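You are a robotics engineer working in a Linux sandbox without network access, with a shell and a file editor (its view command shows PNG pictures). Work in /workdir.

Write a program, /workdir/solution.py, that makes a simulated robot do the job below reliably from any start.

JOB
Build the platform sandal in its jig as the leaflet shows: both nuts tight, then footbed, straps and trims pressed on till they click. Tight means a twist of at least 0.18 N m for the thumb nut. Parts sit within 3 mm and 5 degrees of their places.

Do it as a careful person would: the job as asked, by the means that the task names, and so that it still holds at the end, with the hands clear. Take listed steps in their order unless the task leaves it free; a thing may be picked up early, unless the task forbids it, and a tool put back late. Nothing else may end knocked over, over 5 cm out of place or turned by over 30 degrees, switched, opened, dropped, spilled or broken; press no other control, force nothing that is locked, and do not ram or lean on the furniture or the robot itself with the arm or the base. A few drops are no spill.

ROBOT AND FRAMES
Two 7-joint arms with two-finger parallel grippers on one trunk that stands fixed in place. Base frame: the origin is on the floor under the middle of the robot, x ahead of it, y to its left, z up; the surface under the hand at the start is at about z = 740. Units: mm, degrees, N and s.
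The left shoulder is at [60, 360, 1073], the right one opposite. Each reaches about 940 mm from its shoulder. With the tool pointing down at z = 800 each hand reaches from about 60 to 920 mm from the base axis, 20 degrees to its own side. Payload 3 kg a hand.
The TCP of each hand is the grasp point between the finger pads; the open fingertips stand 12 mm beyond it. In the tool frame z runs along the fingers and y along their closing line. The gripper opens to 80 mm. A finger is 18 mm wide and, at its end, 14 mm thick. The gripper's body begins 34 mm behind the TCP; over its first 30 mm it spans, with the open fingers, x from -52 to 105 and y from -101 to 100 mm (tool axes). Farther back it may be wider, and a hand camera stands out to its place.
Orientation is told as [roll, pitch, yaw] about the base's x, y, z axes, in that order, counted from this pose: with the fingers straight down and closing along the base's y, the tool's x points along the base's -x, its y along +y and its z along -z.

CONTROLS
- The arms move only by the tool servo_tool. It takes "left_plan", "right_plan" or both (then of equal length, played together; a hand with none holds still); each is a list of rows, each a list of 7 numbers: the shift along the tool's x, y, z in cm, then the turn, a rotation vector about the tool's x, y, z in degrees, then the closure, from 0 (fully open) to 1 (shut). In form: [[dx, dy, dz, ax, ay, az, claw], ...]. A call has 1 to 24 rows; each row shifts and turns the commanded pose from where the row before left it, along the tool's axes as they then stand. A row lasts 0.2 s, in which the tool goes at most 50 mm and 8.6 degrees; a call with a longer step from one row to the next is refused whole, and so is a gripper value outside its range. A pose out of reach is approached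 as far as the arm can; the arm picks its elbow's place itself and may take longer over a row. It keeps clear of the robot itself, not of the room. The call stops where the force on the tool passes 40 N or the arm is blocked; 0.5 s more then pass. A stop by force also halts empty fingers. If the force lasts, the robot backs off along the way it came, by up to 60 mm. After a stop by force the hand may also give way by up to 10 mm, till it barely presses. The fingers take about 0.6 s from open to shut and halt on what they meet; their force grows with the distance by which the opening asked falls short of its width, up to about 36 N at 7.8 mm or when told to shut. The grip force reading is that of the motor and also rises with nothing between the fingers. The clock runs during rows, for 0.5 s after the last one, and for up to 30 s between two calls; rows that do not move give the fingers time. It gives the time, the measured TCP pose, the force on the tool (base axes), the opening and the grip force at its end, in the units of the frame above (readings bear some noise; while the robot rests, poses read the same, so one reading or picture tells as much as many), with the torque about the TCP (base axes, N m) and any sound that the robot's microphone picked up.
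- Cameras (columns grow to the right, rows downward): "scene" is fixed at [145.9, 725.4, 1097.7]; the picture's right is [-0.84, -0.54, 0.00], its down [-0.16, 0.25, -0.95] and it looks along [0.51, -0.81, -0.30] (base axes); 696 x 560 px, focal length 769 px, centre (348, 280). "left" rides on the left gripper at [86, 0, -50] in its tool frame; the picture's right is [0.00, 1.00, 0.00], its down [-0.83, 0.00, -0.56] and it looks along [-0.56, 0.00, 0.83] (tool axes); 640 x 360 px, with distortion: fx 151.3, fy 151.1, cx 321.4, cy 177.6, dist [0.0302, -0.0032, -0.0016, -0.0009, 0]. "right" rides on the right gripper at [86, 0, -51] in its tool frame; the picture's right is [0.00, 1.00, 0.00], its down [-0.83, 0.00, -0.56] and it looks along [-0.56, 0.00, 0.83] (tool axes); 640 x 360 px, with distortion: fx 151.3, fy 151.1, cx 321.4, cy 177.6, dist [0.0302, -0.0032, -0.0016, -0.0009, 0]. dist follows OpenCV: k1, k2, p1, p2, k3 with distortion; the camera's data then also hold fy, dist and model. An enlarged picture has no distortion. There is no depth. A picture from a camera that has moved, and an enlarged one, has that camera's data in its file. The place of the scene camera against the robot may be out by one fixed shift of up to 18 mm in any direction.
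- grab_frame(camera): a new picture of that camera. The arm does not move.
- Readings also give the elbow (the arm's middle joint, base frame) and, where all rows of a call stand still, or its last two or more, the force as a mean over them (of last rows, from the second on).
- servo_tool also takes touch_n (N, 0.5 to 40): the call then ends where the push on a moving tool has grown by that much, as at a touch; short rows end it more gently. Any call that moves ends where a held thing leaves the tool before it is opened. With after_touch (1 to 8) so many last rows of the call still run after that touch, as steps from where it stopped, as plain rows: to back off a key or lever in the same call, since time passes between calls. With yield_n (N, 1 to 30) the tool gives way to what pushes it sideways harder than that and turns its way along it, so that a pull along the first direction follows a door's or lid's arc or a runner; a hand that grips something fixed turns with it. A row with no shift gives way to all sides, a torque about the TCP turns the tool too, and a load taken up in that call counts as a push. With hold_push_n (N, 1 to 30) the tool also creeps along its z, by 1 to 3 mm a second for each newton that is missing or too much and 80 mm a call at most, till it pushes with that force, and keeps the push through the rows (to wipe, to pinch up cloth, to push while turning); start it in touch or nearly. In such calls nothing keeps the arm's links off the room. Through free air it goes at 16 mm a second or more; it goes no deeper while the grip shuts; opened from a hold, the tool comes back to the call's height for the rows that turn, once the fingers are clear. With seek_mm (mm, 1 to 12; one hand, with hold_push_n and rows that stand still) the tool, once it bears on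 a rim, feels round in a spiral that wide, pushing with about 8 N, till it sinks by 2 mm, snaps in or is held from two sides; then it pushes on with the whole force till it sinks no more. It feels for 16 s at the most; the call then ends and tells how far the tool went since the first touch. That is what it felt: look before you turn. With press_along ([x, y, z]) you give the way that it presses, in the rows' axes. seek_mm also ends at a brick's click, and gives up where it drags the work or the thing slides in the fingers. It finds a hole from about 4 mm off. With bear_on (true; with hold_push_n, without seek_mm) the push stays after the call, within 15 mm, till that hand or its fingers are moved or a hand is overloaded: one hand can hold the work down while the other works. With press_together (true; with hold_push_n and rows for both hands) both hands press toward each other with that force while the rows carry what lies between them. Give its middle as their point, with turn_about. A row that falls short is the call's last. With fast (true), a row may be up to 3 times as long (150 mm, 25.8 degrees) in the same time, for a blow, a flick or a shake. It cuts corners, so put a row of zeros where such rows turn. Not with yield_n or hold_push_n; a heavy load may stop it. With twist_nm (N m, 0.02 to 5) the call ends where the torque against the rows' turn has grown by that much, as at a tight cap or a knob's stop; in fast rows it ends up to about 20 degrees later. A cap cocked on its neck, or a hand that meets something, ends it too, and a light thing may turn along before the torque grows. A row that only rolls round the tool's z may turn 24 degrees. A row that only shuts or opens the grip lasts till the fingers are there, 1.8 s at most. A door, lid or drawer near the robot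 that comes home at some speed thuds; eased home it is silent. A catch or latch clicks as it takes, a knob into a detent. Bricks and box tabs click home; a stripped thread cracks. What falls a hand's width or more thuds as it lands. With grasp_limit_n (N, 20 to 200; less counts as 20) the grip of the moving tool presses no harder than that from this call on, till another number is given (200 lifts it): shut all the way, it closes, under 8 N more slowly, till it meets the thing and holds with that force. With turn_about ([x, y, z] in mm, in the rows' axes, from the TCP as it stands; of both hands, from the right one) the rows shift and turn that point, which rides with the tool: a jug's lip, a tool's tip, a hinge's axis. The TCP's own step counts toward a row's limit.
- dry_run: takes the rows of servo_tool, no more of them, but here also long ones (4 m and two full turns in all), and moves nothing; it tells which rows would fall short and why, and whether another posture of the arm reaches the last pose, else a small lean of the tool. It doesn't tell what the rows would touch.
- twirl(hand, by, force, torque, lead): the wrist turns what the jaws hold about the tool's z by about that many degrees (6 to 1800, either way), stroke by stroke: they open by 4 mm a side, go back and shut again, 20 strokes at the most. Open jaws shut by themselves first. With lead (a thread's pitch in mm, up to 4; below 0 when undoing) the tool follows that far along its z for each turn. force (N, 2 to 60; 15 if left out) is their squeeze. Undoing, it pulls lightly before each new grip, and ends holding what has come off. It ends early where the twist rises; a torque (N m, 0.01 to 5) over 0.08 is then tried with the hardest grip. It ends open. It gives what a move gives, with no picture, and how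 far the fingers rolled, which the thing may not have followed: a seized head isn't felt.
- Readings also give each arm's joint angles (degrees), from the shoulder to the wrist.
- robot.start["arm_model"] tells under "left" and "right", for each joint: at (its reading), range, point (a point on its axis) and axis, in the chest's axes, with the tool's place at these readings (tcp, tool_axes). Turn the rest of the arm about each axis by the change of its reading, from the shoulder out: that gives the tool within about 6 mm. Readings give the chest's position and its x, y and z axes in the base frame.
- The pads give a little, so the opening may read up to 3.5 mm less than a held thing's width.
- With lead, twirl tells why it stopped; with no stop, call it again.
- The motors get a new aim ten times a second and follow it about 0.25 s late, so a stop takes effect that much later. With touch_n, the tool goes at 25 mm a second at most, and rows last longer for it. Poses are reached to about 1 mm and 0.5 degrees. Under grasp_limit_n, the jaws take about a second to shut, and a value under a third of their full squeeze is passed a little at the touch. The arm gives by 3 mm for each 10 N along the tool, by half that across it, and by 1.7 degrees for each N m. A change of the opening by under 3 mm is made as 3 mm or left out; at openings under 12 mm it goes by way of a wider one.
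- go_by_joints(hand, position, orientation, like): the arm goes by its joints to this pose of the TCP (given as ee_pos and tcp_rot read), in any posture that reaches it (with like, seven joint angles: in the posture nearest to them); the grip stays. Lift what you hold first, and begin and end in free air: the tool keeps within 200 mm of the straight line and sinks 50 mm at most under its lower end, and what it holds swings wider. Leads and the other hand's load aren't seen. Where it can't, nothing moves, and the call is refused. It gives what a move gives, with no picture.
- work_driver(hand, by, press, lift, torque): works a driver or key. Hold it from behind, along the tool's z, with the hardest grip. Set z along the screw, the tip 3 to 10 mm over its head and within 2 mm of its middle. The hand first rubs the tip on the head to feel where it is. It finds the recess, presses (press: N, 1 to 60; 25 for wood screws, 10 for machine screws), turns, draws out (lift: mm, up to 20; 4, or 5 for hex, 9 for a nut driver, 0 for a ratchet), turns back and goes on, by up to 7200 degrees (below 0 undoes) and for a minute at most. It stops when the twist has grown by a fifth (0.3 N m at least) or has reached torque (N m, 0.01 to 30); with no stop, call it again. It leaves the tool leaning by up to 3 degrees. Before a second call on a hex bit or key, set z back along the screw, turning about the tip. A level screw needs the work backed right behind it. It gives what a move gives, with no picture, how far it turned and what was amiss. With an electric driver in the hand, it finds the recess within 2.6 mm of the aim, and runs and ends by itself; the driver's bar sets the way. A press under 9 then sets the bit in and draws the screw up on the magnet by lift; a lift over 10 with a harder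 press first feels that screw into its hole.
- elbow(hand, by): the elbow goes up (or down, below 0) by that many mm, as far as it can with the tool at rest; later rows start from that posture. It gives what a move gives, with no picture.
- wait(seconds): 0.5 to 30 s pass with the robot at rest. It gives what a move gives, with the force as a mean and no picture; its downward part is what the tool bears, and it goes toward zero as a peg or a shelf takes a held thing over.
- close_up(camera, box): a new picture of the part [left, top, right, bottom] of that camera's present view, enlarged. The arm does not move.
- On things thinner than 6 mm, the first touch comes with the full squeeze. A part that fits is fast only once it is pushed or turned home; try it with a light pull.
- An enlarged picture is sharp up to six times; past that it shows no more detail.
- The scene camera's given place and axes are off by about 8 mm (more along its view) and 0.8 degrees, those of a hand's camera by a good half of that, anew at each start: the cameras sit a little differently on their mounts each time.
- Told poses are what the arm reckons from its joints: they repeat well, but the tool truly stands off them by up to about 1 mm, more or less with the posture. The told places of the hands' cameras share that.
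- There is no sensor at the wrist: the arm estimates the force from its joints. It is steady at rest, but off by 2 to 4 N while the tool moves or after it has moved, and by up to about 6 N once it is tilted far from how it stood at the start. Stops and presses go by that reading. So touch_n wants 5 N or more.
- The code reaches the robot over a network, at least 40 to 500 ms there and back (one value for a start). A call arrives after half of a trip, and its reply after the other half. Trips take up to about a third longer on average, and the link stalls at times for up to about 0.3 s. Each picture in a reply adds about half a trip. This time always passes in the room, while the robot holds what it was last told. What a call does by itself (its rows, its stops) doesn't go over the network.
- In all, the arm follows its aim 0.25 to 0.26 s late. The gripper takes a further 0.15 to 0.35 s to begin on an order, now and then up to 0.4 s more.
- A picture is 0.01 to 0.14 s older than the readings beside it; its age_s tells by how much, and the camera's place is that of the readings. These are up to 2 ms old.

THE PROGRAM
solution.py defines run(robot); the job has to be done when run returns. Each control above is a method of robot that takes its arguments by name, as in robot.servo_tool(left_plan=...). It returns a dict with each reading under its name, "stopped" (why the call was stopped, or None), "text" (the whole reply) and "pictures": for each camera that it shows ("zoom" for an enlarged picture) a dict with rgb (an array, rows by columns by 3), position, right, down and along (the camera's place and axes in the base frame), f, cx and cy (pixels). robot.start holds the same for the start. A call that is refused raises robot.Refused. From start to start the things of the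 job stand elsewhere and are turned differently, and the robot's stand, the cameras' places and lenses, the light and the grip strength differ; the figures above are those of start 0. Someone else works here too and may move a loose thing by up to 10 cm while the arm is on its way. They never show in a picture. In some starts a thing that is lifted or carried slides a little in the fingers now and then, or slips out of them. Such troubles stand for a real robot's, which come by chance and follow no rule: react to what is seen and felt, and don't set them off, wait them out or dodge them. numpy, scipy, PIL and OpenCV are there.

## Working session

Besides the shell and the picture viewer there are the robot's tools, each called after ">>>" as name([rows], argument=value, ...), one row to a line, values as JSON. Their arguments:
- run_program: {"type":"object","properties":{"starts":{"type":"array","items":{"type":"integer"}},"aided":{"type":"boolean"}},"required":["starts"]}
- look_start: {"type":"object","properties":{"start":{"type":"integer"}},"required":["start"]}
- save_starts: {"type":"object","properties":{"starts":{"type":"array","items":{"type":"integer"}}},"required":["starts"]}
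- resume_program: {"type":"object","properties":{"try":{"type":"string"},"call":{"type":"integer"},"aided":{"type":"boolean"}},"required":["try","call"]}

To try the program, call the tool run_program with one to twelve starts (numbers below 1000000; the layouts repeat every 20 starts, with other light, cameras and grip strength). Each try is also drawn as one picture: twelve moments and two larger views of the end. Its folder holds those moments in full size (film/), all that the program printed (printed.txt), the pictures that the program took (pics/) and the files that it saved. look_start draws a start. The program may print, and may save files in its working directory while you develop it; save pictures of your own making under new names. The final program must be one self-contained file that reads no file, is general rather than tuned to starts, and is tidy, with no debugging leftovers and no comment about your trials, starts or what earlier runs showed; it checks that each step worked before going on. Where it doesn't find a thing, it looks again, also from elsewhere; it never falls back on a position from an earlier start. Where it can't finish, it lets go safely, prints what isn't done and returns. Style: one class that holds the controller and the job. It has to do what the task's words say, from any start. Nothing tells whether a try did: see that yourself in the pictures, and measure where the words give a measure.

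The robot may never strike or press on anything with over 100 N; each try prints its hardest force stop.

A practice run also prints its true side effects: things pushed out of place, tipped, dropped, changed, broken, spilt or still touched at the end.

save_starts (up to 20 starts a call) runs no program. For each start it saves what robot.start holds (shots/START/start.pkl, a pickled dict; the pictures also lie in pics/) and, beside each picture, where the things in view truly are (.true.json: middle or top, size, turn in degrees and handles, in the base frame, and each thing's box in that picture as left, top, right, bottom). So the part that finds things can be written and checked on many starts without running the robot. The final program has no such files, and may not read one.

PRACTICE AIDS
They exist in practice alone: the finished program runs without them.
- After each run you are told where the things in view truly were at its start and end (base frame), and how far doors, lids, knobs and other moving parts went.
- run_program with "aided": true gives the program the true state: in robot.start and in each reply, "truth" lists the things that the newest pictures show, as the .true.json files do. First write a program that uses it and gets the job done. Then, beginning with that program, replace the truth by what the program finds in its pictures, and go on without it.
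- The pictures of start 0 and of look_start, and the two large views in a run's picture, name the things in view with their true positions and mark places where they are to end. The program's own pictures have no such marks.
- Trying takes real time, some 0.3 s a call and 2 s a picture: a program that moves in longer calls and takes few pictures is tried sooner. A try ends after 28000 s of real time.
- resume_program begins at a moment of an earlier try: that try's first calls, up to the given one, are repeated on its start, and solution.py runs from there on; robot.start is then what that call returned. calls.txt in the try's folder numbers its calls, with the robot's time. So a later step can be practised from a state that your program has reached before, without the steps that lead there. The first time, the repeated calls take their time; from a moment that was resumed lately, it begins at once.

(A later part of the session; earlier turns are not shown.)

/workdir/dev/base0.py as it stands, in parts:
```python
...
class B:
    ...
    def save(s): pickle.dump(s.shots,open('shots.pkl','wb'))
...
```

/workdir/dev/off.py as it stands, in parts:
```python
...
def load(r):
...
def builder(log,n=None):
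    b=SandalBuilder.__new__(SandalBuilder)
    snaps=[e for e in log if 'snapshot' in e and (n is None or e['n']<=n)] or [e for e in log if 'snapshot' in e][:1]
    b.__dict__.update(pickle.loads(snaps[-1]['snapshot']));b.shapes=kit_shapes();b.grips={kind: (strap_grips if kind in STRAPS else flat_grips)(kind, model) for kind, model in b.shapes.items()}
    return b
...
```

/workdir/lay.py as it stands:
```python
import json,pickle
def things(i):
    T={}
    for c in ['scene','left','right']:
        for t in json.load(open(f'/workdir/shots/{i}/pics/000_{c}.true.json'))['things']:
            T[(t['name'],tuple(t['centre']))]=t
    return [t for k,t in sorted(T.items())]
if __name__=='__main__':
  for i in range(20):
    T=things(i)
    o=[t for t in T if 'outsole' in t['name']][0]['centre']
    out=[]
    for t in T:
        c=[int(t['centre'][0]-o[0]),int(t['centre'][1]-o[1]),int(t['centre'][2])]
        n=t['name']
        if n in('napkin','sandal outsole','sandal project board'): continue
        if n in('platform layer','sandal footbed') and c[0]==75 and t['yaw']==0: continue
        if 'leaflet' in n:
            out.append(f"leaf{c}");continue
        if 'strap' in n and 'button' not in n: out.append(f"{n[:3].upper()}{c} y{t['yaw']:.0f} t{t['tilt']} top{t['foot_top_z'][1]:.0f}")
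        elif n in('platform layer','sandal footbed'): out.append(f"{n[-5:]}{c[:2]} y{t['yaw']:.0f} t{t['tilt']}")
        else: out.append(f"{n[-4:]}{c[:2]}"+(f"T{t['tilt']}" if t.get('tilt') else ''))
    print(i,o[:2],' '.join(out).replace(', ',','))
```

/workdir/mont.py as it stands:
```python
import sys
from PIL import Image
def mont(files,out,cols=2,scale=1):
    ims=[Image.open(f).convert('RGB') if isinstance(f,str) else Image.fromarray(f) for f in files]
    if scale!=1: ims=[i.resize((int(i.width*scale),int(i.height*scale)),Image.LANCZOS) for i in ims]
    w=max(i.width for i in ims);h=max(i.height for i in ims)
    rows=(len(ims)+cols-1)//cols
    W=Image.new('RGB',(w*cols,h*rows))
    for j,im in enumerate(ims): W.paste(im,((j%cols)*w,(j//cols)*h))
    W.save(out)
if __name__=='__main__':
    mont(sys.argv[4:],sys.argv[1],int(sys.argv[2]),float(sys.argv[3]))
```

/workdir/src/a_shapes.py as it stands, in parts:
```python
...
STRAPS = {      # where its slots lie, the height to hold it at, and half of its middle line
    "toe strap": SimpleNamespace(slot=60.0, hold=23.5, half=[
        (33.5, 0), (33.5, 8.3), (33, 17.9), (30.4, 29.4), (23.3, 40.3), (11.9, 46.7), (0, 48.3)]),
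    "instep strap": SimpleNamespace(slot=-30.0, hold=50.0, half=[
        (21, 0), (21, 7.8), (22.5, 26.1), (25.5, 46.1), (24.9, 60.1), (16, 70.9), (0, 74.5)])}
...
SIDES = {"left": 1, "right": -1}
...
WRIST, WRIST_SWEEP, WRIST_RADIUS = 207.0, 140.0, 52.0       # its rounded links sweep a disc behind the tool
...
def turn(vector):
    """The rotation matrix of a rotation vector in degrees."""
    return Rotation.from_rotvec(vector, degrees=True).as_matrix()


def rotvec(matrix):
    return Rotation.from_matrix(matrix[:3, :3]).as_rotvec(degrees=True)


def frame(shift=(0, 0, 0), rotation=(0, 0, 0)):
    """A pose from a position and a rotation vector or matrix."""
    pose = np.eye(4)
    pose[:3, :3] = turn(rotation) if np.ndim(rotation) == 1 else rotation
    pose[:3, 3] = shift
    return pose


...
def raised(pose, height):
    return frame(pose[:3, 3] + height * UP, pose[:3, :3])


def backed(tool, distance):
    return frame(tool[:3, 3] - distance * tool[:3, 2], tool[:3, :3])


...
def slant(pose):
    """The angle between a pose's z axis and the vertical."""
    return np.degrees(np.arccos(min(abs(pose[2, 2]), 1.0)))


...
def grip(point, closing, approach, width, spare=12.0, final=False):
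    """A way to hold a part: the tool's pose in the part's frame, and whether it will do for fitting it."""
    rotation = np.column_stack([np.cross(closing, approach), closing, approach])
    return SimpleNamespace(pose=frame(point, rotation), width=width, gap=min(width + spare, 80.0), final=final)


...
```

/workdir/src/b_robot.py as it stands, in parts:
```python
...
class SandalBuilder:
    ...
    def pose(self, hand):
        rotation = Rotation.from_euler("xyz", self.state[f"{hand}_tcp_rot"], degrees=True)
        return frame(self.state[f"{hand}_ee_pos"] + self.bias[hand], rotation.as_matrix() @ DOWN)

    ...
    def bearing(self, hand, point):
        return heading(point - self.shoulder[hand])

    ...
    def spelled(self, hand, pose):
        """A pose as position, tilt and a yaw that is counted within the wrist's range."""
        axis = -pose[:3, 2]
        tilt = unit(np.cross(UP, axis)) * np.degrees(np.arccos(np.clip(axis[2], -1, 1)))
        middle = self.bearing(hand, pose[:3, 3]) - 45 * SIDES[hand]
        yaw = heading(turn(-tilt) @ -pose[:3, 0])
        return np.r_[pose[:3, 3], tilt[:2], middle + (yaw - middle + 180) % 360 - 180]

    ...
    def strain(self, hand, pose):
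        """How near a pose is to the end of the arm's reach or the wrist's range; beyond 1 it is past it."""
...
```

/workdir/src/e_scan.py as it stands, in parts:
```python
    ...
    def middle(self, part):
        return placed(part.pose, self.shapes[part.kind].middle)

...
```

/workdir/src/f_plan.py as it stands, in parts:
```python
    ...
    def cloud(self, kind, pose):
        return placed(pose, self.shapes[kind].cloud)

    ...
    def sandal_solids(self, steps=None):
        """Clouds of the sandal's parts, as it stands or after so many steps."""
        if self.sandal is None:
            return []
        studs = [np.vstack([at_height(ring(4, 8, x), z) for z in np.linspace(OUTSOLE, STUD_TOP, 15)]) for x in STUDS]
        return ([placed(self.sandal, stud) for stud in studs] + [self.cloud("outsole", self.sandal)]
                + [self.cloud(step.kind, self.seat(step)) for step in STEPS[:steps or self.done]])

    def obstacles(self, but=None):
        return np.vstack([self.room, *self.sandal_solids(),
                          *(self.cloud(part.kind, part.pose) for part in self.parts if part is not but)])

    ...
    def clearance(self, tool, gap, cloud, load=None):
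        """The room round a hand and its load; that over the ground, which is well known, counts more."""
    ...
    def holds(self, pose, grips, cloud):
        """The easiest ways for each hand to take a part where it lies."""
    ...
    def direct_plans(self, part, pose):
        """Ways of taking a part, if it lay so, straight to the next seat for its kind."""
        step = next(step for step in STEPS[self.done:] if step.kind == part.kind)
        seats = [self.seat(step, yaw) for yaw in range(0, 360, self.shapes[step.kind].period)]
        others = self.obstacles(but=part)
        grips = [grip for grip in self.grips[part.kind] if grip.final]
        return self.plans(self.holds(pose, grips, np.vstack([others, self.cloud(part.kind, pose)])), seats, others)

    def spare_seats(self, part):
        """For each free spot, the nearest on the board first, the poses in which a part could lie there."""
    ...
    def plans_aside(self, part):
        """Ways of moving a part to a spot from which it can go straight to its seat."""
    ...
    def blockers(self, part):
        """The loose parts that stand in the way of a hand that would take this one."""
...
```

```bash
cd /workdir/runs; for d in 02[0-3]*; do n=$(grep -c "left the tool" $d/notes.txt 2>/dev/null); echo "== $d slips $n; slides: $(grep 'load q' $d/notes.txt 2>/dev/null | python -c "
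import sys,re
out=[]
for l in sys.stdin:
    m=re.findall(r'\[([^\]]*)\]',l); a=[float(x) for x in m[0].split()]; r=[float(x) for x in m[1].split()]
    if max(map(abs,a))>2.5 or max(map(abs,r))>4: out.append(l.split()[0]+':'+str(a)+str(r))
print(*out[:6])")"; grep -B4 -A1 "left the tool" $d/notes.txt 2>/dev/null| cut -c1-130; done | head -150
```

```text
== 020_start0 slips 0; slides: 
== 020_start10 slips 0; slides: 
== 020_start2 slips 0; slides: 156:[4.5, 0.7, 5.5][-0.3, -0.4, 0.6]
== 021_start20 slips 4; slides: 114:[3.3, 0.1, 1.9][-0.1, -1.0, 0.1] 120:[2.9, -0.1, -0.9][0.1, 0.4, 0.1] 461:[5.8, 0.4, -0.6][0.2, 10.9, 0.2] 613:[-0.4, 0.1, -0.4][0.2, 10.8, 0.1] 765:[-0.4, -0.0, -0.7][0.3, 13.2, -0.7]
534 t1088   inspect [0.79, 0.79, 0.79, 0.79] [0.8 0.7 0. ] [-0.  -0.   0.4]
536 t1089   inspect [0.78, 0.79, 0.78, 0.79] [-0.2 -0.6  0.1] [ 0.  -0.  -0.1]
537 t1091   feel 10 False [-0.4 -0.3 -0.6] [-0.3, -0.1, 0.8] None
537 t1091 take daisy right w 37.64192464409748 [ 656. -295.  765.   -0.   -0.   60.] cost 2.5
539 t1094    ! servo_tool  stopped in row 3 (right hand): the held thing left the tool; the commanded pose is now the measured one
539 t1094 TROUBLE ['fetch', 'take', 'take', 'move'] Trouble('the right arm did not get through (stopped in row 3 (right hand): the
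539 t1094 STEP 10 daisy AGAIN
--
678 t1310   inspect [0.78, 0.79, 0.78, 0.79] [-0.4 -0.3  0. ] [-0.  -0.  -0.1]
679 t1313   feel 10 False [0.8 0.4 0.3] [-0.3, 0.0, -0.1] None
679 t1313 take daisy right w 37.64192464409748 [ 655. -296.  765.   -0.   -0.   68.] cost 2.5
682 t1316   load q0.68 [0.8 0.4 0. ] [ 0.4  0.7 -0.1] gap 36.7
683 t1317    ! servo_tool  stopped in row 3 (right hand): the held thing left the tool; the commanded pose is now the measured one
683 t1317 TROUBLE ['carry_out', 'lower', 'travel', 'move'] Trouble('the right arm did not get through (stopped in row 3 (right han
683 t1317 STEP 10 daisy AGAIN
== 021_start21 slips 0; slides: 
== 021_start23 slips 0; slides: 
== 021_start24 slips 0; slides: 
== 021_start25 slips 0; slides: 
== 021_start26 slips 2; slides: 210:[-0.3, 0.1, 0.8][0.2, 4.6, 0.1] 518:[1.1, 0.0, -1.0][0.1, -4.3, 0.0]
300 t819   inspect [0.91, 0.9, 0.9, 0.91] [-0.4 -0.4  0. ] [-0.   0.  -0.2]
301 t822   feel 10 False [ 0.  -0.6 -0.2] [1.5, 0.1, 0.2] None
301 t822 take footbed right w 57 [ 625. -464.  765.   -0.    0.  179.] cost 3.3
304 t825   load q0.78 [ 0.7  0.1 -0.5] [-0.1 -0.  -0.3] gap 55.4
305 t828    ! servo_tool  stopped in row 7 (right hand): the held thing left the tool; the commanded pose is now the measured one
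305 t828 TROUBLE ['carry_out', 'lower', 'travel', 'move'] Trouble('the right arm did not get through (stopped in row 7 (right hand
305 t828 STEP 7 footbed AGAIN
== 021_start27 slips 0; slides: 335:[1.1, -0.1, 5.3][0.0, -1.7, -0.0]
== 021_start28 slips 0; slides: 
== 021_start29 slips 0; slides: 
== 021_start30 slips 0; slides: 601:[1.4, -0.1, 5.9][0.1, -6.0, -0.4]
== 021_start31 slips 0; slides: 
== 021_start35 slips 2; slides: 98:[2.9, 0.0, 0.4][0.4, -0.9, 0.2] 641:[-6.2, 0.0, 0.0][-0.0, 12.0, -0.3]
581 t1137    lower False [4.7 0.2 2.7] 
582 t1138 TROUBLE ['attempt', 'carry_out', 'carry_out', 'lower'] Trouble('the daisy would not go onto its seat')
582 t1138 STEP 10 daisy AGAIN
584 t1140 set_down [743. -70. 765.  -0.   0. 161.]
585 t1145    ! servo_tool  stopped in row 20 (right hand): the held thing left the tool; the commanded pose is now the measured on
585 t1145 TROUBLE ['set_down', 'set_down', 'travel', 'move'] Trouble('the right arm did not get through (stopped in row 20 (right 
585 t1145 STEP 10 daisy AGAIN
== 022_start29 slips 0; slides: 
== 023_start20 slips 6; slides: 556:[-0.2, 0.1, 1.1][-0.1, 7.0, -0.5] 629:[-6.2, -0.2, 5.4][0.5, -11.3, -0.5]
131 t175   inspect [0.91, 0.92, 0.91, 0.92] [ 0.1 -0.   0.1] [-0. -0. -0.]
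132 t177   feel 10 False [-0.2  0.5  0.4] [2.2, -2.4, 3.6] None
132 t177 take blue layer left w 57 [625. 211. 763.  -0.  -0.   0.] cost 3.0
135 t180   load q0.85 [-0.   0.2 -0.1] [0.1 0.  0.3] gap 55.4
136 t182    ! servo_tool  stopped in row 4 (left hand): the held thing left the tool; the commanded pose is now the measured one
136 t182 TROUBLE ['carry_out', 'lower', 'travel', 'move'] Trouble('the left arm did not get through (stopped in row 4 (left hand):
136 t182 STEP 2 blue layer AGAIN
--
245 t349   inspect [0.93, 0.94, 0.93, 0.94] [-0.2 -0.1 -0.1] [-0. -0. -0.]
246 t353   feel 10 False [ 0.1 -1.2  0.2] [0.8, -0.3, 0.4] None
246 t353 take yellow layer left w 57 [625. 100. 763.  -0.  -0.   0.] cost 4.0
249 t356   load q0.88 [-0.2  0.2 -0.4] [-0.   0.3 -0.2] gap 55.4
250 t357    ! servo_tool thud stopped in row 5 (left hand): the held thing left the tool; the commanded pose is now the measured o
250 t357 TROUBLE ['carry_out', 'lower', 'travel', 'move'] Trouble('the left arm did not get through (stopped in row 5 (left hand):
250 t357 STEP 3 yellow layer AGAIN
--
385 t689   inspect [0.91, 0.91, 0.91, 0.91] [-0.1  0.   0.1] [-0.   0.   0.7]
386 t691   feel 10 False [0.1 0.3 0.1] [0.9, -1.3, 3.4] None
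386 t691 take nut left w 26.0 [ 689.   10.  763.   -0.    0. -149.] cost 7.7
389 t694   load q0.89 [ 0.2  0.2 -0.7] [ 0.3  0.6 -0.1] gap 23.4
390 t695    ! servo_tool  stopped in row 5 (left hand): the held thing left the tool; the commanded pose is now the measured one
390 t695 TROUBLE ['carry_out', 'lower', 'travel', 'move'] Trouble('the left arm did not get through (stopped in row 5 (left hand):
390 t695 STEP 6 nut AGAIN
== 023_start22 slips 0; slides: 100:[6.6, -0.1, 1.5][-0.3, -3.7, 0.2] 822:[-0.5, 0.2, 1.1][0.1, 4.5, -0.1]
== 023_start23 slips 0; slides: 
== 023_start27 slips 0; slides: 
== 023_start29 slips 0; slides: 
== 023_start32 slips 0; slides: 
== 023_start33 slips 5; slides: 102:[3.0, -0.0, 0.4][0.2, -0.6, -0.0]
102 t136   load q0.87 [ 3.  -0.   0.4] [ 0.2 -0.6 -0. ] gap 55.9
102 t136 TROUBLE ['attempt', 'carry_out', 'carry_out', 'lower'] Trouble('the blue layer has slid too far in the fingers')
102 t136 STEP 0 blue layer AGAIN
104 t139 set_down [ 634. -320.  763.   -0.   -0.  180.]
106 t142    ! servo_tool  stopped in row 1 (right hand): the held thing left the tool; the commanded pose is now the measured one
106 t142   feel 6 True [-0.6 -0.5 40.2] [2.9, -0.8, -1.3] None
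--
251 t336   inspect [0.95, 0.95, 0.95, 0.95] [-0.8 -0.4  0. ] [-0.  -0.  -0.3]
253 t337   inspect [0.93, 0.93, 0.93, 0.93] [0.2 0.  0.2] [-0.  -0.  -0.1]
254 t339   feel 10 False [ 0.4  0.7 -0.6] [-2.3, -0.8, 2.7] None
254 t339 take yellow layer left w 57 [625. 151. 763.   0.  -0.  -0.] cost 4.0
256 t342    ! servo_tool  stopped in row 3 (left hand): the held thing left the tool; the commanded pose is now the measured one
256 t342 TROUBLE ['fetch', 'take', 'take', 'move'] Trouble('the left arm did not get through (stopped in row 3 (left hand): the he
256 t342 STEP 3 yellow layer AGAIN
--
403 t530   inspect [0.86, 0.9, 0.84, 0.9] [-0.3 -0.7  0.1] [0.  0.  0.6]
404 t532   feel 10 False [ 0.7 -0.4 -0.4] [0.8, -0.2, 1.3] None
404 t532 take nut right w 26.0 [ 566. -247.  763.    0.    0.   96.] cost 7.6
407 t535   load q0.95 [-0.4  0.1 -1.4] [ 0.2 -0.8 -0.1] gap 25.2
408 t537    ! servo_tool  stopped in row 6 (right hand): the held thing left the tool; the commanded pose is now the measured one
408 t537 TROUBLE ['carry_out', 'lower', 'travel', 'move'] Trouble('the right arm did not get through (stopped in row 6 (right hand
408 t537 STEP 5 nut AGAIN
== 023_start34 slips 0; slides: 
== 023_start36 slips 0; slides: 
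== 023_start37 slips 0; slides: 
== 023_start38 slips 0; slides: 
== 023_start39 slips 0; slides: 
```

```bash
cd /workdir/dev; cat > /tmp/a.py <<'E'
from off import *
log,V=load('023_start37')
b=builder(log,456)
for e in log:
    if e.get('control')=='dry_run' and 418<=e['n']<=460: print(e['n'],(e['text'] or '')[:300])
b=builder(log,10000)
print([(p.kind,b.middle(p),rotvec(p.pose)) for p in b.parts], b.done, b.board[:3,3])
for part in b.parts:
    if part.kind in STRAPS:
        H=b.holds(part.pose,b.grips[part.kind],b.obstacles())
        print(part.kind,'holds',len(H),[(h.hand[0],h.grip.width,round(h.cost,1),int(slant(part.pose@h.grip.pose))) for h in H])
        H=b.holds(part.pose,b.grips[part.kind],np.vstack([b.room,*b.sandal_solids()]))
        print(' w/o parts',len(H),[(h.hand[0],h.grip.width,round(h.cost,1),int(slant(part.pose@h.grip.pose))) for h in H])
        print(' direct',len(b.direct_plans(part,part.pose)),'aside',len(list(b.plans_aside(part))),[len(s) for s in b.spare_seats(part)])
        print(' blockers',[p.kind for p in b.blockers(part)])
E
time OMP_NUM_THREADS=1 python - < /tmp/a.py | cut -c1-650
```

```text
422 every row is in reach
426 every row is in reach
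429 every row is in reach
440 every row is in reach
444 every row is in reach
447 every row is in reach
460 every row is in reach
[('button', array([ 663.2, -294.3,  755.5]), array([ 0. , -0. ,  0.2])), ('instep strap', array([ 834.2, -136.3,  762.7]), array([ 29.7,  86.4, -29.7])), ('toe strap', array([846.5, -38.3, 762.6]), array([-65.6,  71.5,  65.6])), ('daisy', array([665.9, 135.9, 757.1]), array([ 0. , -0. , -1.6]))] 8 [679.7 -80.2 750.2]
instep strap holds 12 [('r', 3, np.float64(2.7), 0), ('r', 3, np.float64(2.7), 0), ('r', np.float64(54.90333706689559), np.float64(2.9), 14), ('r', np.float64(54.90333706689559), np.float64(2.9), 14), ('r', 3, np.float64(3.1), 19), ('r', 3, np.float64(3.4), 19), ('r', 3, np.float64(3.7), 0), ('r', 3, np.float64(3.7), 0), ('r', 3, np.float64(3.7), 0), ('r', 3, np.float64(3.7), 0), ('r', 3, np.float64(3.8), 19), ('r', 3, np.float64(4.1), 0)]
 w/o parts 12 [('r', 3, np.float64(1.6), 0), ('r', 3, np.float64(1.7), 0), ('r', 3, np.float64(1.7), 19), ('r', 3, np.float64(1.8), 19), ('r', 3, np.float64(1.8), 0), ('r', 3, np.float64(1.9), 0), ('r', 3, np.float64(2.0), 0), ('r', 3, np.float64(2.0), 0), ('r', np.float64(54.90333706689559), np.float64(2.1), 14), ('r', 3, np.float64(2.1), 19), ('r', 3, np.float64(2.2), 19), ('r', 3, np.float64(2.2), 19)]
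 direct 0 aside 26 [24, 24, 0, 24, 12, 36, 36, 0, 12, 36, 36, 6, 36, 36, 36, 36, 36, 36]
 blockers []
toe strap holds 0 []
 w/o parts 1 [('r', 3, np.float64(2.2), 20)]
 direct 0 aside 0 [26, 10, 26, 16, 0, 36, 0, 36, 36, 36, 6, 10, 36, 36, 36, 36, 36, 36]
 blockers []
real	0m26.213s
user	0m24.896s
sys	0m0.667s
```

```bash
cd /workdir/dev; cat > /tmp/a.py <<'E'
from off import *
log,V=load('023_start37')
b=builder(log,10000)
part=[p for p in b.parts if p.kind=='toe strap'][0]
own=b.cloud(part.kind,part.pose)
rows=[]
for hand in SIDES:
  for g in b.grips[part.kind]:
    tool=part.pose@g.pose
    if tool[2,2]>-0.57: continue
    st=[b.strain(hand,p) for p in (tool,backed(tool,100),raised(tool,110))]
    if max(st)>1.15: continue
    r=[min(b.clearance(p,g.gap,c) for p in (tool,backed(tool,15),backed(tool,35),raised(tool,20),raised(tool,50),raised(tool,100))) for c in (b.room,own,b.obstacles(but=part))]
    rows.append((hand,round(g.width),int(slant(tool)),b.spelled(hand,tool)[[0,1,2,5]].round(),np.round(st,2).tolist(),np.round(r,1).tolist()))
for r in rows: print(*r)
E
time OMP_NUM_THREADS=1 python - < /tmp/a.py | cut -c1-650
```

```text
left 10 20 [847. -15. 768.  -5.] [1.14, 0.92, 1.08] [8.9, 1.9, -12.8]
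left 10 35 [845. -15. 767.  -5.] [1.0, 0.65, 0.9] [-64.4, -64.4, -64.4]
left 3 35 [824. -25. 767.  32.] [1.12, 0.94, 1.04] [-64.4, -64.4, -64.4]
left 10 20 [ 847.  -15.  768. -185.] [1.14, 0.92, 1.08] [12.7, 1.9, 12.7]
left 10 35 [ 845.  -15.  767. -185.] [1.0, 0.74, 0.9] [7.5, -0.1, -13.1]
left 3 35 [ 824.  -25.  767. -148.] [1.12, 0.94, 1.04] [7.5, -1.7, -29.4]
right 70 29 [846. -46. 767.  85.] [1.12, 0.98, 1.06] [-21.5, -21.5, -21.5]
right 3 0 [812. -48. 768.  80.] [1.13, 1.09, 1.09] [23.4, 4.6, -1.8]
right 10 20 [847. -15. 768.  -5.] [1.09, 0.88, 1.03] [8.9, 1.9, -12.8]
right 3 19 [812. -50. 768.  80.] [0.97, 0.84, 0.91] [12.7, 5.3, -7.4]
right 3 20 [814. -40. 768.  70.] [0.95, 0.79, 0.89] [12.7, 3.9, -7.5]
right 3 20 [818. -31. 768.  53.] [0.93, 0.72, 0.87] [8.7, 2.0, -6.5]
right 3 20 [825. -24. 768.  32.] [0.94, 0.71, 0.87] [12.7, 1.0, -15.6]
right 10 35 [845. -15. 767.  -5.] [0.96, 0.64, 0.87] [-64.4, -64.4, -64.4]
right 3 34 [812. -51. 767.  80.] [0.9, 0.71, 0.82] [-64.4, -64.4, -64.4]
right 3 35 [814. -42. 767.  70.] [0.85, 0.61, 0.76] [-64.4, -64.4, -64.4]
right 3 35 [817. -32. 767.  53.] [0.81, 0.48, 0.71] [-64.4, -64.4, -64.4]
right 3 35 [824. -25. 767.  32.] [0.81, 0.43, 0.7] [-64.4, -64.4, -64.4]
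right 70 29 [846. -46. 767. -95.] [1.12, 1.04, 1.06] [-6.0, 5.0, -6.0]
right 3 0 [ 812.  -48.  768. -100.] [1.13, 1.1, 1.1] [23.4, 4.6, -1.8]
right 10 20 [847. -15. 768. 175.] [1.09, 0.88, 1.03] [12.7, 1.9, 12.7]
right 3 19 [ 812.  -50.  768. -100.] [1.1, 1.09, 1.1] [12.7, 5.3, -7.4]
right 3 20 [818. -31. 768. 233.] [1.09, 1.09, 1.09] [12.7, 2.0, -6.5]
right 3 20 [825. -24. 768. 212.] [0.94, 0.94, 0.94] [12.7, 1.0, 11.1]
right 10 35 [845. -15. 767. 175.] [0.96, 0.69, 0.87] [7.5, -0.1, -13.1]
right 3 34 [ 812.  -51.  767. -100.] [1.1, 1.08, 1.1] [7.5, 5.8, -15.0]
right 3 35 [817. -32. 767. 233.] [1.09, 1.1, 1.09] [7.5, 0.2, -25.1]
right 3 35 [824. -25. 767. 212.] [0.94, 0.95, 0.94] [7.5, -1.7, -29.4]
real	0m4.248s
user	0m3.703s
sys	0m0.421s
```

```bash
cd /workdir/dev; cat fake.py all20.sh; sed -n '/STEP 9 /,$p' ../runs/023_start34/notes.txt | cut -c1-230 | head -30; grep -n "STEP 8" -A12 ../runs/023_start34/notes.txt | cut -c1-230 | head -50
```

```text
"""A kinematic stand-in for the robot, to try the planner and the job's flow without pictures."""
from off import *
from lay import things
class Fake(SandalBuilder):
    def __init__(s,i,seed=0,o=None):
        st=pickle.load(open(f'/workdir/shots/{i}/start.pkl','rb'))
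        super().__init__(SimpleNamespace(start=st,Refused=KeyError));s.T=things(i);s.out=[];s.rng=np.random.default_rng(seed)
        c=[t for t in s.T if 'outsole' in t['name']][0]['centre'];s.d=np.zeros(2) if o is None else np.subtract(o,c[:2])
        s.J=frame([*(c[:2]+s.d),750],[0,0,-90]);s.w=80
    def pose(s,h): return s.aim[h] if hasattr(s,'aim') else super().pose(h)
    def gap(s,h): return s.w
    def play(s,h,poses,**k):
        s.rows(h,poses);s.aim[h]=poses[-1];s.clicked|='hold_push_n' in k
        m=max(s.strain(h,p) for p in poses)
        if m>1.05:
            import traceback
            w=max(poses,key=lambda p:s.strain(h,p))
            s.out.append(f'!strain{m:.2f}'+str([f.name for f in traceback.extract_stack()[-5:-2]])+str(s.spelled(h,w).round())+str(s.spelled(h,poses[-1]).round()))
    def can_follow(s,h,g): return True
    def find_outsole(s): return s.J
    def calibrate(s,h,o): return o
    def survey(s):
        s.parts=[]
        for t in s.T:
            n=t['name'];c=np.array(t['centre'],float);c[:2]+=s.d
            k=next((k for k in('toe strap','instep strap','nut','daisy','button','footbed','layer') if k in n),None)
            if not k: continue
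            if k=='layer': k='yellow layer' if abs(abs(c[1]-s.J[1,3])-180)<30 else 'blue layer'
            R=turn([0,0,t['yaw']])
            if k in STRAPS and t['tilt']>45: R=turn([0,0,t['yaw']+s.rng.choice([0,90,180,270])])@turn([0,90,0])
            p=frame([c[0],c[1],750 if k!='button' or c[2]>750 else 740])@s.resting(k,R)
            if k in STRAPS:
                over=s.cloud(k,p)[:,0].max()-(s.J[0,3]+250)
                if over>0:p=frame([-over,0,0])@p
            s.parts.append(SimpleNamespace(kind=k,pose=p))
        if s.surveys: raise SystemError
        s.surveys=1
    def inspect(s,h,p): pass
    def check_load(s,h): pass
    def sight(s,h,k,p,*a): return p,1

    def screw_down(s,*a): pass
    def note(s,*a): pass
    def take(s,part,plan):
        s.w=plan.grip.width;s.out.append(f"{plan.hand[0]}:{part.kind[:3]}"+('' if plan.grip.width>20 else 'W')+(f'/{slant(part.pose@plan.grip.pose):.0f}' if slant(part.pose@plan.grip.pose)>1 else '')+(f'({plan.cost:.0f})' if plan.cost>9 else ''));super().take(part,plan)
    def set_down(s,*a): s.out.append('>');super().set_down(*a)
    def drag(s,part,plan): s.out.append(f'drag/{slant(s.aim[plan.hand]):.0f}');super().drag(part,plan)
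if __name__=='__main__':
    import builtins;P=print
    for a in sys.argv[1:]:
        i,*o=map(int,a.split(','))
        f=Fake(i,o=o or None);t=time.time()
        builtins.print=lambda *x:None if 'built' in str(x[0]) else f.out.append('['+str(x[0])+']')
        try:f.build()
        except SystemError: pass
        finally:builtins.print=P
        print(a,f'{time.time()-t:.0f}s',' '.join(f.out))
(python fake.py 0 1 2 3 4 5 6 7 8 9 > /tmp/f1 2>&1 & python fake.py 10 11 12 13 14 15 16 17 18 19 >/tmp/f2 2>&1; wait; cat /tmp/f1 /tmp/f2 | cut -c1-400)
394 t882 STEP 9 instep strap 
397 t889   inspect [0.68, 0.57, 0.69, 0.5, 0.32, 0.35, 0.27, 0.26] [-0.6  1.2  0.1] [-0.   0.   2.8]
399 t890   inspect [0.65, 0.79, 0.64, 0.77, 0.31, 0.32, 0.33, 0.34] [ 0.2 -0.6 -0. ] [ 0.6  1.  -0.1]
400 t894   feel 10 False [ 0.2 -0.1 -0.2] [-0.6, 0.7, 0.4] None
400 t894 take instep strap right w 54.90333706689559 [ 761. -111.  768.   -7.  -12.  149.] cost 9.5
403 t896   load q0.67 [ 0.3  0.3 -0.5] [0.  0.3 0.2] gap 55.0
403 t896 set_down [648. 140. 767.  -8. -13. 150.]
405 t903   feel 6 True [-0.1  0.9  2.2] [0.3, 0.8, 0.3] None
411 t920 TROUBLE ['fetch', 'reach_for', 'travel', 'move'] Trouble('the left arm did not get through (out of reach)')
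411 t920 STEP 9 instep strap AGAIN
454 t981 survey [('dai', 564, -291, 756, 0.82), ('but', 653, -295, 754, 0.7), ('ins', 656, 135, 762, 0.57)]
459 t998 TROUBLE ['fetch', 'reach_for', 'travel', 'move'] Trouble('the left arm did not get through (out of reach)')
459 t998 STEP 9 instep strap AGAIN
498 t1056 survey [('but', 654, -294, 754, 0.9), ('dai', 564, -291, 756, 0.83), ('ins', 655, 136, 762, 0.59)]
503 t1072 TROUBLE ['fetch', 'reach_for', 'travel', 'move'] Trouble('the left arm did not get through (out of reach)')
503 t1072 STEP 9 instep strap AGAIN
547 t1133 survey [('dai', 565, -291, 756, 0.8), ('but', 655, -294, 754, 0.75), ('ins', 657, 135, 762, 0.51)]
552 t1150 TROUBLE ['fetch', 'reach_for', 'travel', 'move'] Trouble('the left arm did not get through (out of reach)')
552 t1150 STEP 9 instep strap AGAIN
596 t1209 survey [('dai', 564, -292, 756, 0.82), ('but', 654, -296, 754, 0.72), ('ins', 655, 135, 762, 0.54)]
601 t1226 TROUBLE ['fetch', 'reach_for', 'travel', 'move'] Trouble('the left arm did not get through (out of reach)')
601 t1226 STEP 9 instep strap AGAIN
643 t1285 survey [('but', 654, -295, 754, 0.88), ('dai', 565, -292, 756, 0.82), ('ins', 656, 135, 762, 0.59)]
648 t1302 TROUBLE ['fetch', 'reach_for', 'travel', 'move'] Trouble('the left arm did not get through (out of reach)')
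164:370 t850 STEP 8 toe strap 
165-373 t856   inspect [0.79, 0.8, 0.3, 0.34, 0.31, 0.35, 0.26, 0.28] [0.9 0.1 0. ] [ 0.  -0.   0.1]
166-375 t857   inspect [0.67, 0.74, 0.47, 0.54, 0.37, 0.4, 0.27, 0.27] [ 0.1 -0.2  0.2] [ 0.  -0.  -0.2]
167-376 t860   feel 10 False [0.4 1.  0.5] [1.1, -0.5, -0.9] None
168-376 t860 take toe strap right w 69.99977658793351 [762. -21. 778.  -0. -15. 180.] cost 5.1
169-379 t864   load q0.78 [ 0.1  0.1 -0.9] [-0.4 -0.2 -0.3] gap 68.6
170-381 t867   sight footbed q0.86 [ 0.5 -0.6 -0.1] [-0.  0. -0.]
171-383 t869   load q0.80 [ 0.1 -0.  -0.1] [-0.2 -0.1  0.1] gap 68.6
172-385 t872   feel 6 True [-0.1  0.3  4.5] [0.4, -1.6, 0.4] None
173-385 t872    hop 0 [0. 0. 0.] [ 0.5  0.1 -3. ] 3.0 False
174-386 t874    press 12 -0.2999999999999545 [-4.3, -4.5, 13.6] None
175-387 t877    ! servo_tool snap 
176-387 t877    press 20 -1.3999999999999773 [-7.6, -6.3, 20.0] snap
```

```bash
cd /workdir/dev; cat > /tmp/a.py <<'E'
from off import *
log,V=load('023_start34')
b=builder(log,455)
for e in log:
    if e.get('control') in('dry_run','servo_tool','go_by_joints') and 454<=e['n']<=461:
        h='left';r=e['reply']
        print(e['n'],e['control'],list(e['args']),len(e['args'].get('left_plan',[])),b.spelled(h,e['aim'][h]).round(),r.get('left_joint angles'),r.get('left_ee_pos'),r.get('left_tcp_rot'),(e['text'] or '')[:300])
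        if 'left_plan' in e['args'] and e['control']=='dry_run':
            p=e['aim'][h]
            for row in e['args']['left_plan']:
                p=p@frame(np.array(row[:3])*10,row[3:6]);print('     ',b.spelled(h,p).round(),round(b.strain(h,p),2))
st=pickle.load(open('/workdir/shots/14/start.pkl','rb'))
print(st['arm_model']['left'])
E
time OMP_NUM_THREADS=1 python - < /tmp/a.py | cut -c1-1650
```

```text
455 servo_tool ['right_plan'] 0 [ 620.  520. 1088.    0.   -0.   -0.] [-16.4, 5.3, 0.5, 109.7, -0.1, 64.8, -16.1] [620.7, 520.4, 1086.6] [0.1, -0.2, -0.2] 
456 servo_tool ['right_plan'] 0 [ 620.  520. 1088.    0.   -0.   -0.] [-16.4, 5.3, 0.5, 109.7, -0.1, 64.8, -16.1] [620.6, 520.4, 1086.6] [0.1, -0.2, -0.2] 
457 dry_run ['left_plan'] 10 [ 620.  520. 1088.    0.   -0.   -0.] None None None every row is in reach
      [ 611.  434. 1025.   -6.  -10.  -53.] 0.27
      [ 602.  349.  962.  -11.  -19. -105.] 0.61
      [ 593.  263.  899.  -17.  -29. -158.] 0.77
      [ 584.  177.  836.  -23.  -39. -210.] 0.96
      [ 645.  141.  766.  -23.  -39. -210.] 0.95
      [ 645.  141.  866.  -23.  -39. -210.] 0.95
      [ 624.   79.  907.  -30.  -26. -171.] 0.65
      [ 603.   16.  948.  -38.  -13. -131.] 0.35
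      [581. -47. 989. -45.   1. -91.] 0.05
      [581. -47. 879. -45.   1. -91.] 0.05
458 servo_tool ['left_plan'] 24 [ 620.  520. 1088.    0.   -0.   -0.] [-42.3, 23.0, 60.0, 140.3, 59.6, -9.9, -209.6] [594.0, 262.1, 898.0] [27.9, 19.6, -152.9] 
459 servo_tool ['left_plan'] 8 [ 593.  263.  899.  -17.  -29. -158.] [-27.6, 36.7, 44.5, 144.7, 10.1, -32.6, -209.9] [587.5, 191.9, 847.6] [8.9, 41.7, 162.3] 
460 servo_tool ['left_plan'] 1 [ 587.  192.  848.  -22.  -36. -201.] [-27.6, 36.7, 44.4, 144.8, 9.9, -32.7, -209.8] [586.7, 192.9, 847.3] [8.9, 41.8, 162.2] 
461 servo_tool ['left_plan'] 5 [ 587.  192.  848.  -22.  -36. -201.] [-45.4, 14.1, 52.3, 159.5, -17.1, -27.5, -180.9] [529.1, 227.8, 920.6] [8.8, 41.7, 162.3] 
{'at': [2.64, 1.12, 3.99, 117.82, -0.12, 61.06, 6.76], 'range': [[-164.0, 164.0], [-99.0, 99.0], [-164.0, 164.0], [6.0, 174.0], [-164.0, 164.0], [-33.0, 179.0], [-209.0, 119.0]], 'point': [[60.0, 360.0, 0.0], [60.0, 360.0, 0.0], [66.2, 359.7, 315.9], [148.1, 350.2, 314.3], [521.6, 306.6, 200.7], [521.6, 306.6, 200.7], [609.0, 296.4, 93.7]], 'axis': [[0.0, 0.0, -1.0], [0.0461, 0.9989, 0.0], [-0.0196, 0.0009, -0.9998], [0.1155, 0.9933, -0.0014], [-0.8692, 0.1017, 0.484], [0.1165, 0.9932, 0.0005], [0.0, -0.0005, 1.0]], 'slides': [False, False, False, False, False, False, False], 'tcp': [609.0, 296.5, -6.3], 'tool_axes': [[-1.0, -0.0012, 0.0], [-0.0012, 1.0, 0.0005], [0.0, 0.0005, -1.0]]}
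real	0m2.861s
user	0m2.555s
sys	0m0.253s
```

```bash
cd /workdir/dev; cat > /tmp/a.py <<'E'
from off import *
rows=[]
for d in sorted(glob.glob('/workdir/runs/023*'))+sorted(glob.glob('/workdir/runs/021*')):
    log=pickle.load(open(d+'/log.pkl','rb'));b=builder(log,100000)
    for e in log:
        if e.get('control')=='servo_tool':
            h='left' if 'left_plan' in e['args'] else 'right';r=e['reply']
            b.state=r;p=b.pose(h)
            axis=p[:3,2];w=p[:3,3]-WRIST*axis-b.shoulder[h];al=w@axis;ac=np.linalg.norm(w-al*axis)-88;s=np.hypot(al,ac)
            beta=np.degrees(np.arccos(np.clip((s*s+393**2-327**2)/(2*s*393),-1,1)))
            est=np.degrees(np.arctan2(ac,al))-beta+12
            tw=(b.spelled(h,p)[5]-b.bearing(h,p[:3,3]))*SIDES[h]+45
            J=r[h+'_joint angles']
            side=np.degrees(np.arcsin(axis@turn([0,0,b.bearing(h,p[:3,3])])[:,1]))*SIDES[h]
            rows.append((int(d[-2:]),e['n'],est,J[5],tw,J[6],J[4],J[2],slant(p),side,s))
A=np.array(rows);np.save('/tmp/J.npy',A)
for lo,hi in((-60,-20),(-20,-10),(-10,0),(0,10),(10,20),(20,30),(30,50),(50,90),(90,180)):
    k=(A[:,2]>lo)&(A[:,2]<=hi)
    if k.any(): print(lo,hi,k.sum(),'j6-est',np.percentile(A[k,3]-A[k,2],[0,5,50,95,100]),'j7-tw',np.percentile(A[k,5]+45-A[k,4],[0,5,50,95,100]),'j5',np.percentile(A[k,6],[0,100]),'side',np.percentile(A[k,9],[0,100]))
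k=A[:,2]<10
last=None
for r in A[k]:
    if last is None or r[0]!=last[0] or r[1]>last[1]+12: print(r); last=r
E
time OMP_NUM_THREADS=1 python - < /tmp/a.py | cut -c1-250
```

```text
-20 -10 11 j6-est [29.9 30.1 42.8 49.3 51.7] j7-tw [ 83.2  95.7 124.8 139.1 140. ] j5 [-150.8 -131.9] side [-14.7  16. ]
-10 0 78 j6-est [-27.  -25.3 -24.3  28.2  29.6] j7-tw [-27.1 -26.5   3.9 144.2 157.3] j5 [-147.8   10.9] side [-15.5  17.4]
0 10 23 j6-est [-26.4 -24.3   4.4  75.4  75.5] j7-tw [-69.  -56.4  -9.4 119.7 132.8] j5 [-133.5  134.5] side [-15.3  19.6]
10 20 13 j6-est [-24.1 -24.1 -23.5 -20.2 -19.7] j7-tw [-71.6 -67.  -58.2  22.8  61.4] j5 [-52.3  64.2] side [-20.  22.]
20 30 46 j6-est [-24.1 -24.1 -16.5  15.7  26.3] j7-tw [-69.2 -67.8   8.6  77.2  80.6] j5 [-101.5   77.6] side [-20.1  32.7]
30 50 1626 j6-est [-24.3 -24.1 -23.8  23.1  63.7] j7-tw [-69.5 -48.3  -0.1  48.2  75.6] j5 [-140.7  119.8] side [-43.8  36.1]
50 90 6731 j6-est [-24.3 -24.1 -23.2   3.3  51.7] j7-tw [-54.4 -30.5   3.3  38.9  56.1] j5 [-136.9   93.7] side [-48.8  44.1]
90 180 37 j6-est [-24.2 -24.1 -22.   -2.2  -0.9] j7-tw [-32.  -29.9   3.3  21.9  25.7] j5 [-42.9  65.3] side [-39.3  40. ]
[  20.    10.    -0.   -24.1 -132.6 -203.1    3.8   45.6   42.7  -15.3  418.4]
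[  20.    34.   -10.3   20.1 -126.8  -33.7 -138.1  -12.2   42.7   15.7  343.3]
[  22.    10.     9.7  -14.4 -132.  -182.9  -13.4   31.6   42.8  -15.1  521.9]
[  22.    34.    -3.   -29.8 -127.3 -114.   -29.5  -60.3   42.7   15.5  406.6]
[  22.   484.    -8.7  -32.9 -134.2 -167.8   -7.3  -12.1   45.1    0.7  444.1]
[  22.   746.    -2.   -26.3 -133.2 -162.6   -9.8  -12.8   44.9    1.5  521.1]
[  22.   805.     5.4  -18.9 -102.6 -157.    10.1    3.    37.2    0.9  459.3]
[  22.   849.     8.     8.   -83.2  -26.8 -107.7   -8.7   37.4   12.6  382.7]
[  23.    10.    -3.7  -28.  -132.6 -190.    -9.5   38.9   42.6  -15.3  390.8]
[  23.    34.    -6.9  -33.1 -127.  -119.5  -24.2  -62.6   42.4   15.2  356.8]
[  27.    10.    -5.5  -30.1 -132.  -188.1  -12.9   33.3   50.1  -14.6  481.9]
[  27.   505.     4.9   10.3  -86.3  -25.6 -114.9    9.2   37.4   10.5  366.5]
[  29.    10.   -10.4   19.5 -132.1  -93.9 -144.1   62.6   50.3  -14.7  447.6]
[  32.    10.    -0.5  -24.8 -132.3 -188.9   -9.7   36.7   42.8  -15.3  427.9]
[  32.    34.    -9.5   20.  -126.9  -36.2 -136.8  -10.6   43.    15.8  340.3]
[  33.    10.    -3.7  -27.7 -132.3 -203.2    3.    47.1   42.8  -15.1  391.4]
[  33.    35.    -7.7  -33.  -127.1 -124.3  -18.7  -59.2   42.9   15.5  362.4]
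[  34.    10.    -0.3  -24.6 -132.6 -189.6   -8.6   37.8   42.5  -15.2  419.4]
[  34.    34.    -9.3   20.3 -126.7  -36.5 -136.1  -10.7   43.    16.1  341.9]
[  34.   411.    -8.4  -33.1 -137.7 -209.8   10.9   44.6   42.5   -8.6  372.6]
[  34.   459.    -8.1  -32.6 -138.4 -209.9   10.1   44.5   42.5   -8.9  373.6]
[  34.   503.    -8.5  -32.7 -142.1 -209.9    5.9   42.5   43.    -9.7  374. ]
[  34.   552.    -8.   -32.3 -142.7 -209.9    5.9   41.4   42.6   -9.5  376.7]
[  34.   601.    -8.3  -32.8 -138.3 -209.9   10.4   44.4   42.5   -8.8  372.6]
[  34.   648.    -8.8  -33.  -142.5 -209.9    5.3   42.    43.2   -9.8  375.3]
[  36.    10.    -3.4  -27.3 -132.5 -202.7    1.9   46.6   42.8  -15.4  394.6]
[  36.    35.    -5.9  -32.9 -126.7 -115.8  -27.   -64.    42.5   15.7  359.7]
[  37.    10.     8.2  -15.9 -132.  -191.3   -4.5   36.2   42.8  -15.1  494.1]
[  37.    34.     0.2  -26.2 -127.3 -113.8  -32.2  -59.2   42.5   15.6  423.7]
[  38.    34.    -8.4  -32.7 -126.8 -149.4    3.8  -46.3   42.7   16.2  346.8]
[  38.   448.    -6.2  -30.3 -138.7 -182.9   -4.     4.9   44.8   -2.6  457.2]
[  39.    10.     2.6  -21.7 -132.1 -188.7   -8.2   35.8   42.8  -14.9  454.9]
[  20.    10.    -0.4  -24.5 -132.2 -203.5    4.4   45.8   42.8  -15.1  418.5]
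[  20.    33.   -10.    36.8 -127.   -58.4 -131.9   45.7   42.9   15.9  343.1]
[  20.   319.   -12.6   22.2 -108.2  -33.  -141.3   46.2   41.7    4.7  360. ]
[  21.    10.    -1.   -25.2 -132.4 -189.    -9.3   37.1   42.5  -15.2  418.9]
[  21.    33.    -8.1  -32.6 -126.7 -132.3  -11.7  -57.4   42.9   16.1  343.7]
[  23.    10.    -3.   -27.5 -132.5 -188.1  -11.    38.2   42.4  -15.5  391.5]
[  23.    33.    -6.4  -30.9 -126.8 -134.   -11.2  -56.    42.8   16.   357.3]
[  24.    10.     3.1  -21.2 -132.7 -187.8   -9.9   35.9   42.8  -15.3  453.7]
[  24.    33.   -11.7   20.6 -126.6  -31.6 -139.1  -15.6   42.8   16.   325.4]
[  24.   377.     7.    57.4  -94.8 -208.8  118.   -82.    33.6   -6.6  346.3]
[  25.    33.   -10.1   41.6 -126.8  -63.5 -132.1   54.8   42.8   15.9  340.5]
[  26.    10.     3.   -21.1 -132.1 -190.    -7.2   37.    42.8  -15.1  453.5]
[  27.    10.    -5.5  -30.  -131.8 -189.8  -11.4   34.4   50.2  -14.5  481.9]
[  28.    10.     3.9  -20.2 -132.2 -191.    -6.2   36.    42.7  -15.   468.3]
[  28.    33.     0.9  -23.3 -127.7 -138.8  -11.   -46.7   42.7   15.2  441.9]
[  30.    10.    -3.8  -28.2 -132.4 -188.5  -11.1   37.6   42.8  -15.5  395.7]
[  30.    33.    -6.7  -31.1 -126.7 -136.1  -10.2  -55.3   42.6   15.5  354.5]
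[  31.    33.    -8.   -33.1 -126.7 -128.4  -15.7  -60.2   42.9   15.8  339.6]
[  35.    10.     3.8  -20.3 -132.3 -190.5   -6.5   36.6   42.7  -15.   461.2]
[  35.    33.    -4.9  -29.8 -127.2 -130.5  -15.1  -55.3   42.5   15.7  380.2]
[  35.   436.     0.3    4.7  -83.8    4.  -133.5  -34.1   37.2   11.8  319.7]
real	0m11.188s
user	0m7.984s
sys	0m2.361s
```

```bash
cd /workdir/runs; grep -n "STEP 8" -A34 023_start22/notes.txt | cut -c1-200 | head -42; grep -n "TROUBLE" 023_start22/notes.txt | cut -c1-200
```

```text
181:467 t928 STEP 8 toe strap 
182-470 t933   inspect [0.53, 0.64, 0.52, 0.65, 0.31, 0.31, 0.38, 0.39] [ 1.1 -0.5  0.1] [-0.   0.  -0.1]
183-472 t935   inspect [0.53, 0.52, 0.4, 0.45, 0.37, 0.39, 0.33, 0.37] [-0.6 -0.4  0.1] [-0.   0.   0.5]
184-473 t937   feel 10 False [0.5 0.6 0.8] [-2.0, -1.3, 0.5] None
185-473 t937 take toe strap right w 10.5 [ 844. -134.  767.    7.  -19.  201.] cost 17.2
186-476 t940   load q0.51 [-0.6 -0.1  0.3] [-0.5 -0.8  0. ] gap 10.8
187-476 t940 set_down [ 732. -347.  767.   20.    0.  -90.]
188-479 t952   feel 6 True [0.5 0.5 1.6] [-2.6, -0.1, 0.8] None
189-485 t965   inspect [0.63, 0.62, 0.4, 0.38, 0.24, 0.27, 0.2, 0.22] [-0.7  0.   0. ] [-0.  -0.  -0.8]
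190-487 t966   inspect [0.7, 0.69, 0.46, 0.56, 0.32, 0.32, 0.31, 0.33] [-0.4 -0.1  0.1] [ 0.  -0.   0.2]
191-488 t969   feel 10 False [-0.4 -0.3 -0.2] [-3.4, -1.6, 3.6] None
192-488 t969 take toe strap right w 69.99977658793351 [ 756. -345.  765.   -0.  -45.  179.] cost 8.8
193-491 t972   load q0.64 [ 1.9 -0.  -0.8] [-0.1 -2.6  0.3] gap 68.7
194-493 t977   sight footbed q0.77 [ 0.5 -0.1  0. ] [-0.1 -0.  -0.1]
195-495 t978   load q0.56 [ 0.2  0.  -0.4] [0.1 3.3 0.4] gap 67.1
196-497 t981   feel 6 True [-0.1 -0.7 12. ] [-2.5, -0.6, 1.3] None
197-497 t981    hop 0 [0. 0. 0.] [-7.  -0.  -7.9] 10.5 False
198-500 t982   load q0.55 [-0.  -0.1 -0. ] [0.1 0.8 0.5] gap 67.1
199-502 t985   feel 6 True [ 0.2 -0.7 18.2] [-2.2, -2.0, 1.0] None
200-502 t985    hop 1 [-0.3  0.5  0.3] [-11.9   0.1 -11.7] 16.7 False
201-505 t986   load q0.56 [ 0.6 -0.2  0.3] [ 0.1 -0.7  1. ] gap 67.1
202-507 t989   feel 6 True [ 0.3  0.5 19.7] [-2.8, -2.0, 1.5] None
203-507 t989    hop 2 [ 0.6 -0.1 -0.7] [-12.7  -0.8 -13. ] 18.2 False
204-510 t990   load q0.58 [-0.  -0.1 -0.1] [ 0.1 -0.4  0.5] gap 67.1
205-512 t993   feel 6 True [ 0.2 -1.  19.3] [-3.9, -1.6, 1.8] None
206-512 t993    hop 3 [-0.6 -0.7  0.6] [-12.6  -1.4 -12.5] 17.8 False
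207-515 t994   load q0.56 [-0.7 -0.1 -0.2] [-0.1  1.3  0.4] gap 67.2
208-517 t997   feel 6 True [ 0.1  0.  16.8] [-4.5, -0.4, 2.2] None
209-517 t997    hop 4 [ 0.1  1.3 -0.2] [-11.1   0.6 -10.7] 15.3 False
210-520 t998   load q0.59 [ 0.1  0.  -0.2] [0.2 0.3 0.2] gap 67.2
211-522 t1001   feel 6 True [-0.1 -0.4 20. ] [-3.8, 0.4, 2.6] None
212-522 t1001    hop 5 [ 0.6 -1.2 -0.6] [-12.7  -1.8 -13.5] 18.5 False
213-525 t1003   load q0.62 [ 0.1  0.  -0.1] [ 0.2 -0.4  0.2] gap 67.2
214-527 t1005   feel 6 True [ 0.8  0.  20.4] [-4.3, 0.7, 1.7] None
215-527 t1005    hop 6 [-1.1  0.4  1.1] [-14.8  -1.2 -11.8] 18.9 False
--
345:743 t1175 STEP 8 toe strap AGAIN
346-745 t1178 set_down [ 756. -345.  765.   -0.  -45.  179.]
347-747 t1186   feel 6 True [0.8 0.1 0.7] [-2.3, 0.3, 3.2] None
348-753 t1191   sight toe strap q0.32 [0.7 0.2 0.6] [ 0.1 -1.3  0.2]
349-754 t1191   sight toe strap q0.25 [-1.1 -0.9 -0.6] [-1.1  1.3 -1.9]
350-755 t1191   sight toe strap q0.18 [-1.6 -0.2  0.3] [ 0.6  0.8 -0.8]
9:100 t130 TROUBLE ['attempt', 'carry_out', 'carry_out', 'lower'] Trouble('the blue layer has slid too far in the fingers')
110:300 t386 TROUBLE ['carry_out', 'carry_out', 'lower', 'move'] Trouble('the left arm did not get through (stopped in row 1 (left hand): the force on the tool passed its limit at 40 N (the readings a
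344:743 t1175 TROUBLE ['attempt', 'carry_out', 'carry_out', 'lower'] Trouble('the toe strap would not go onto its seat')
```

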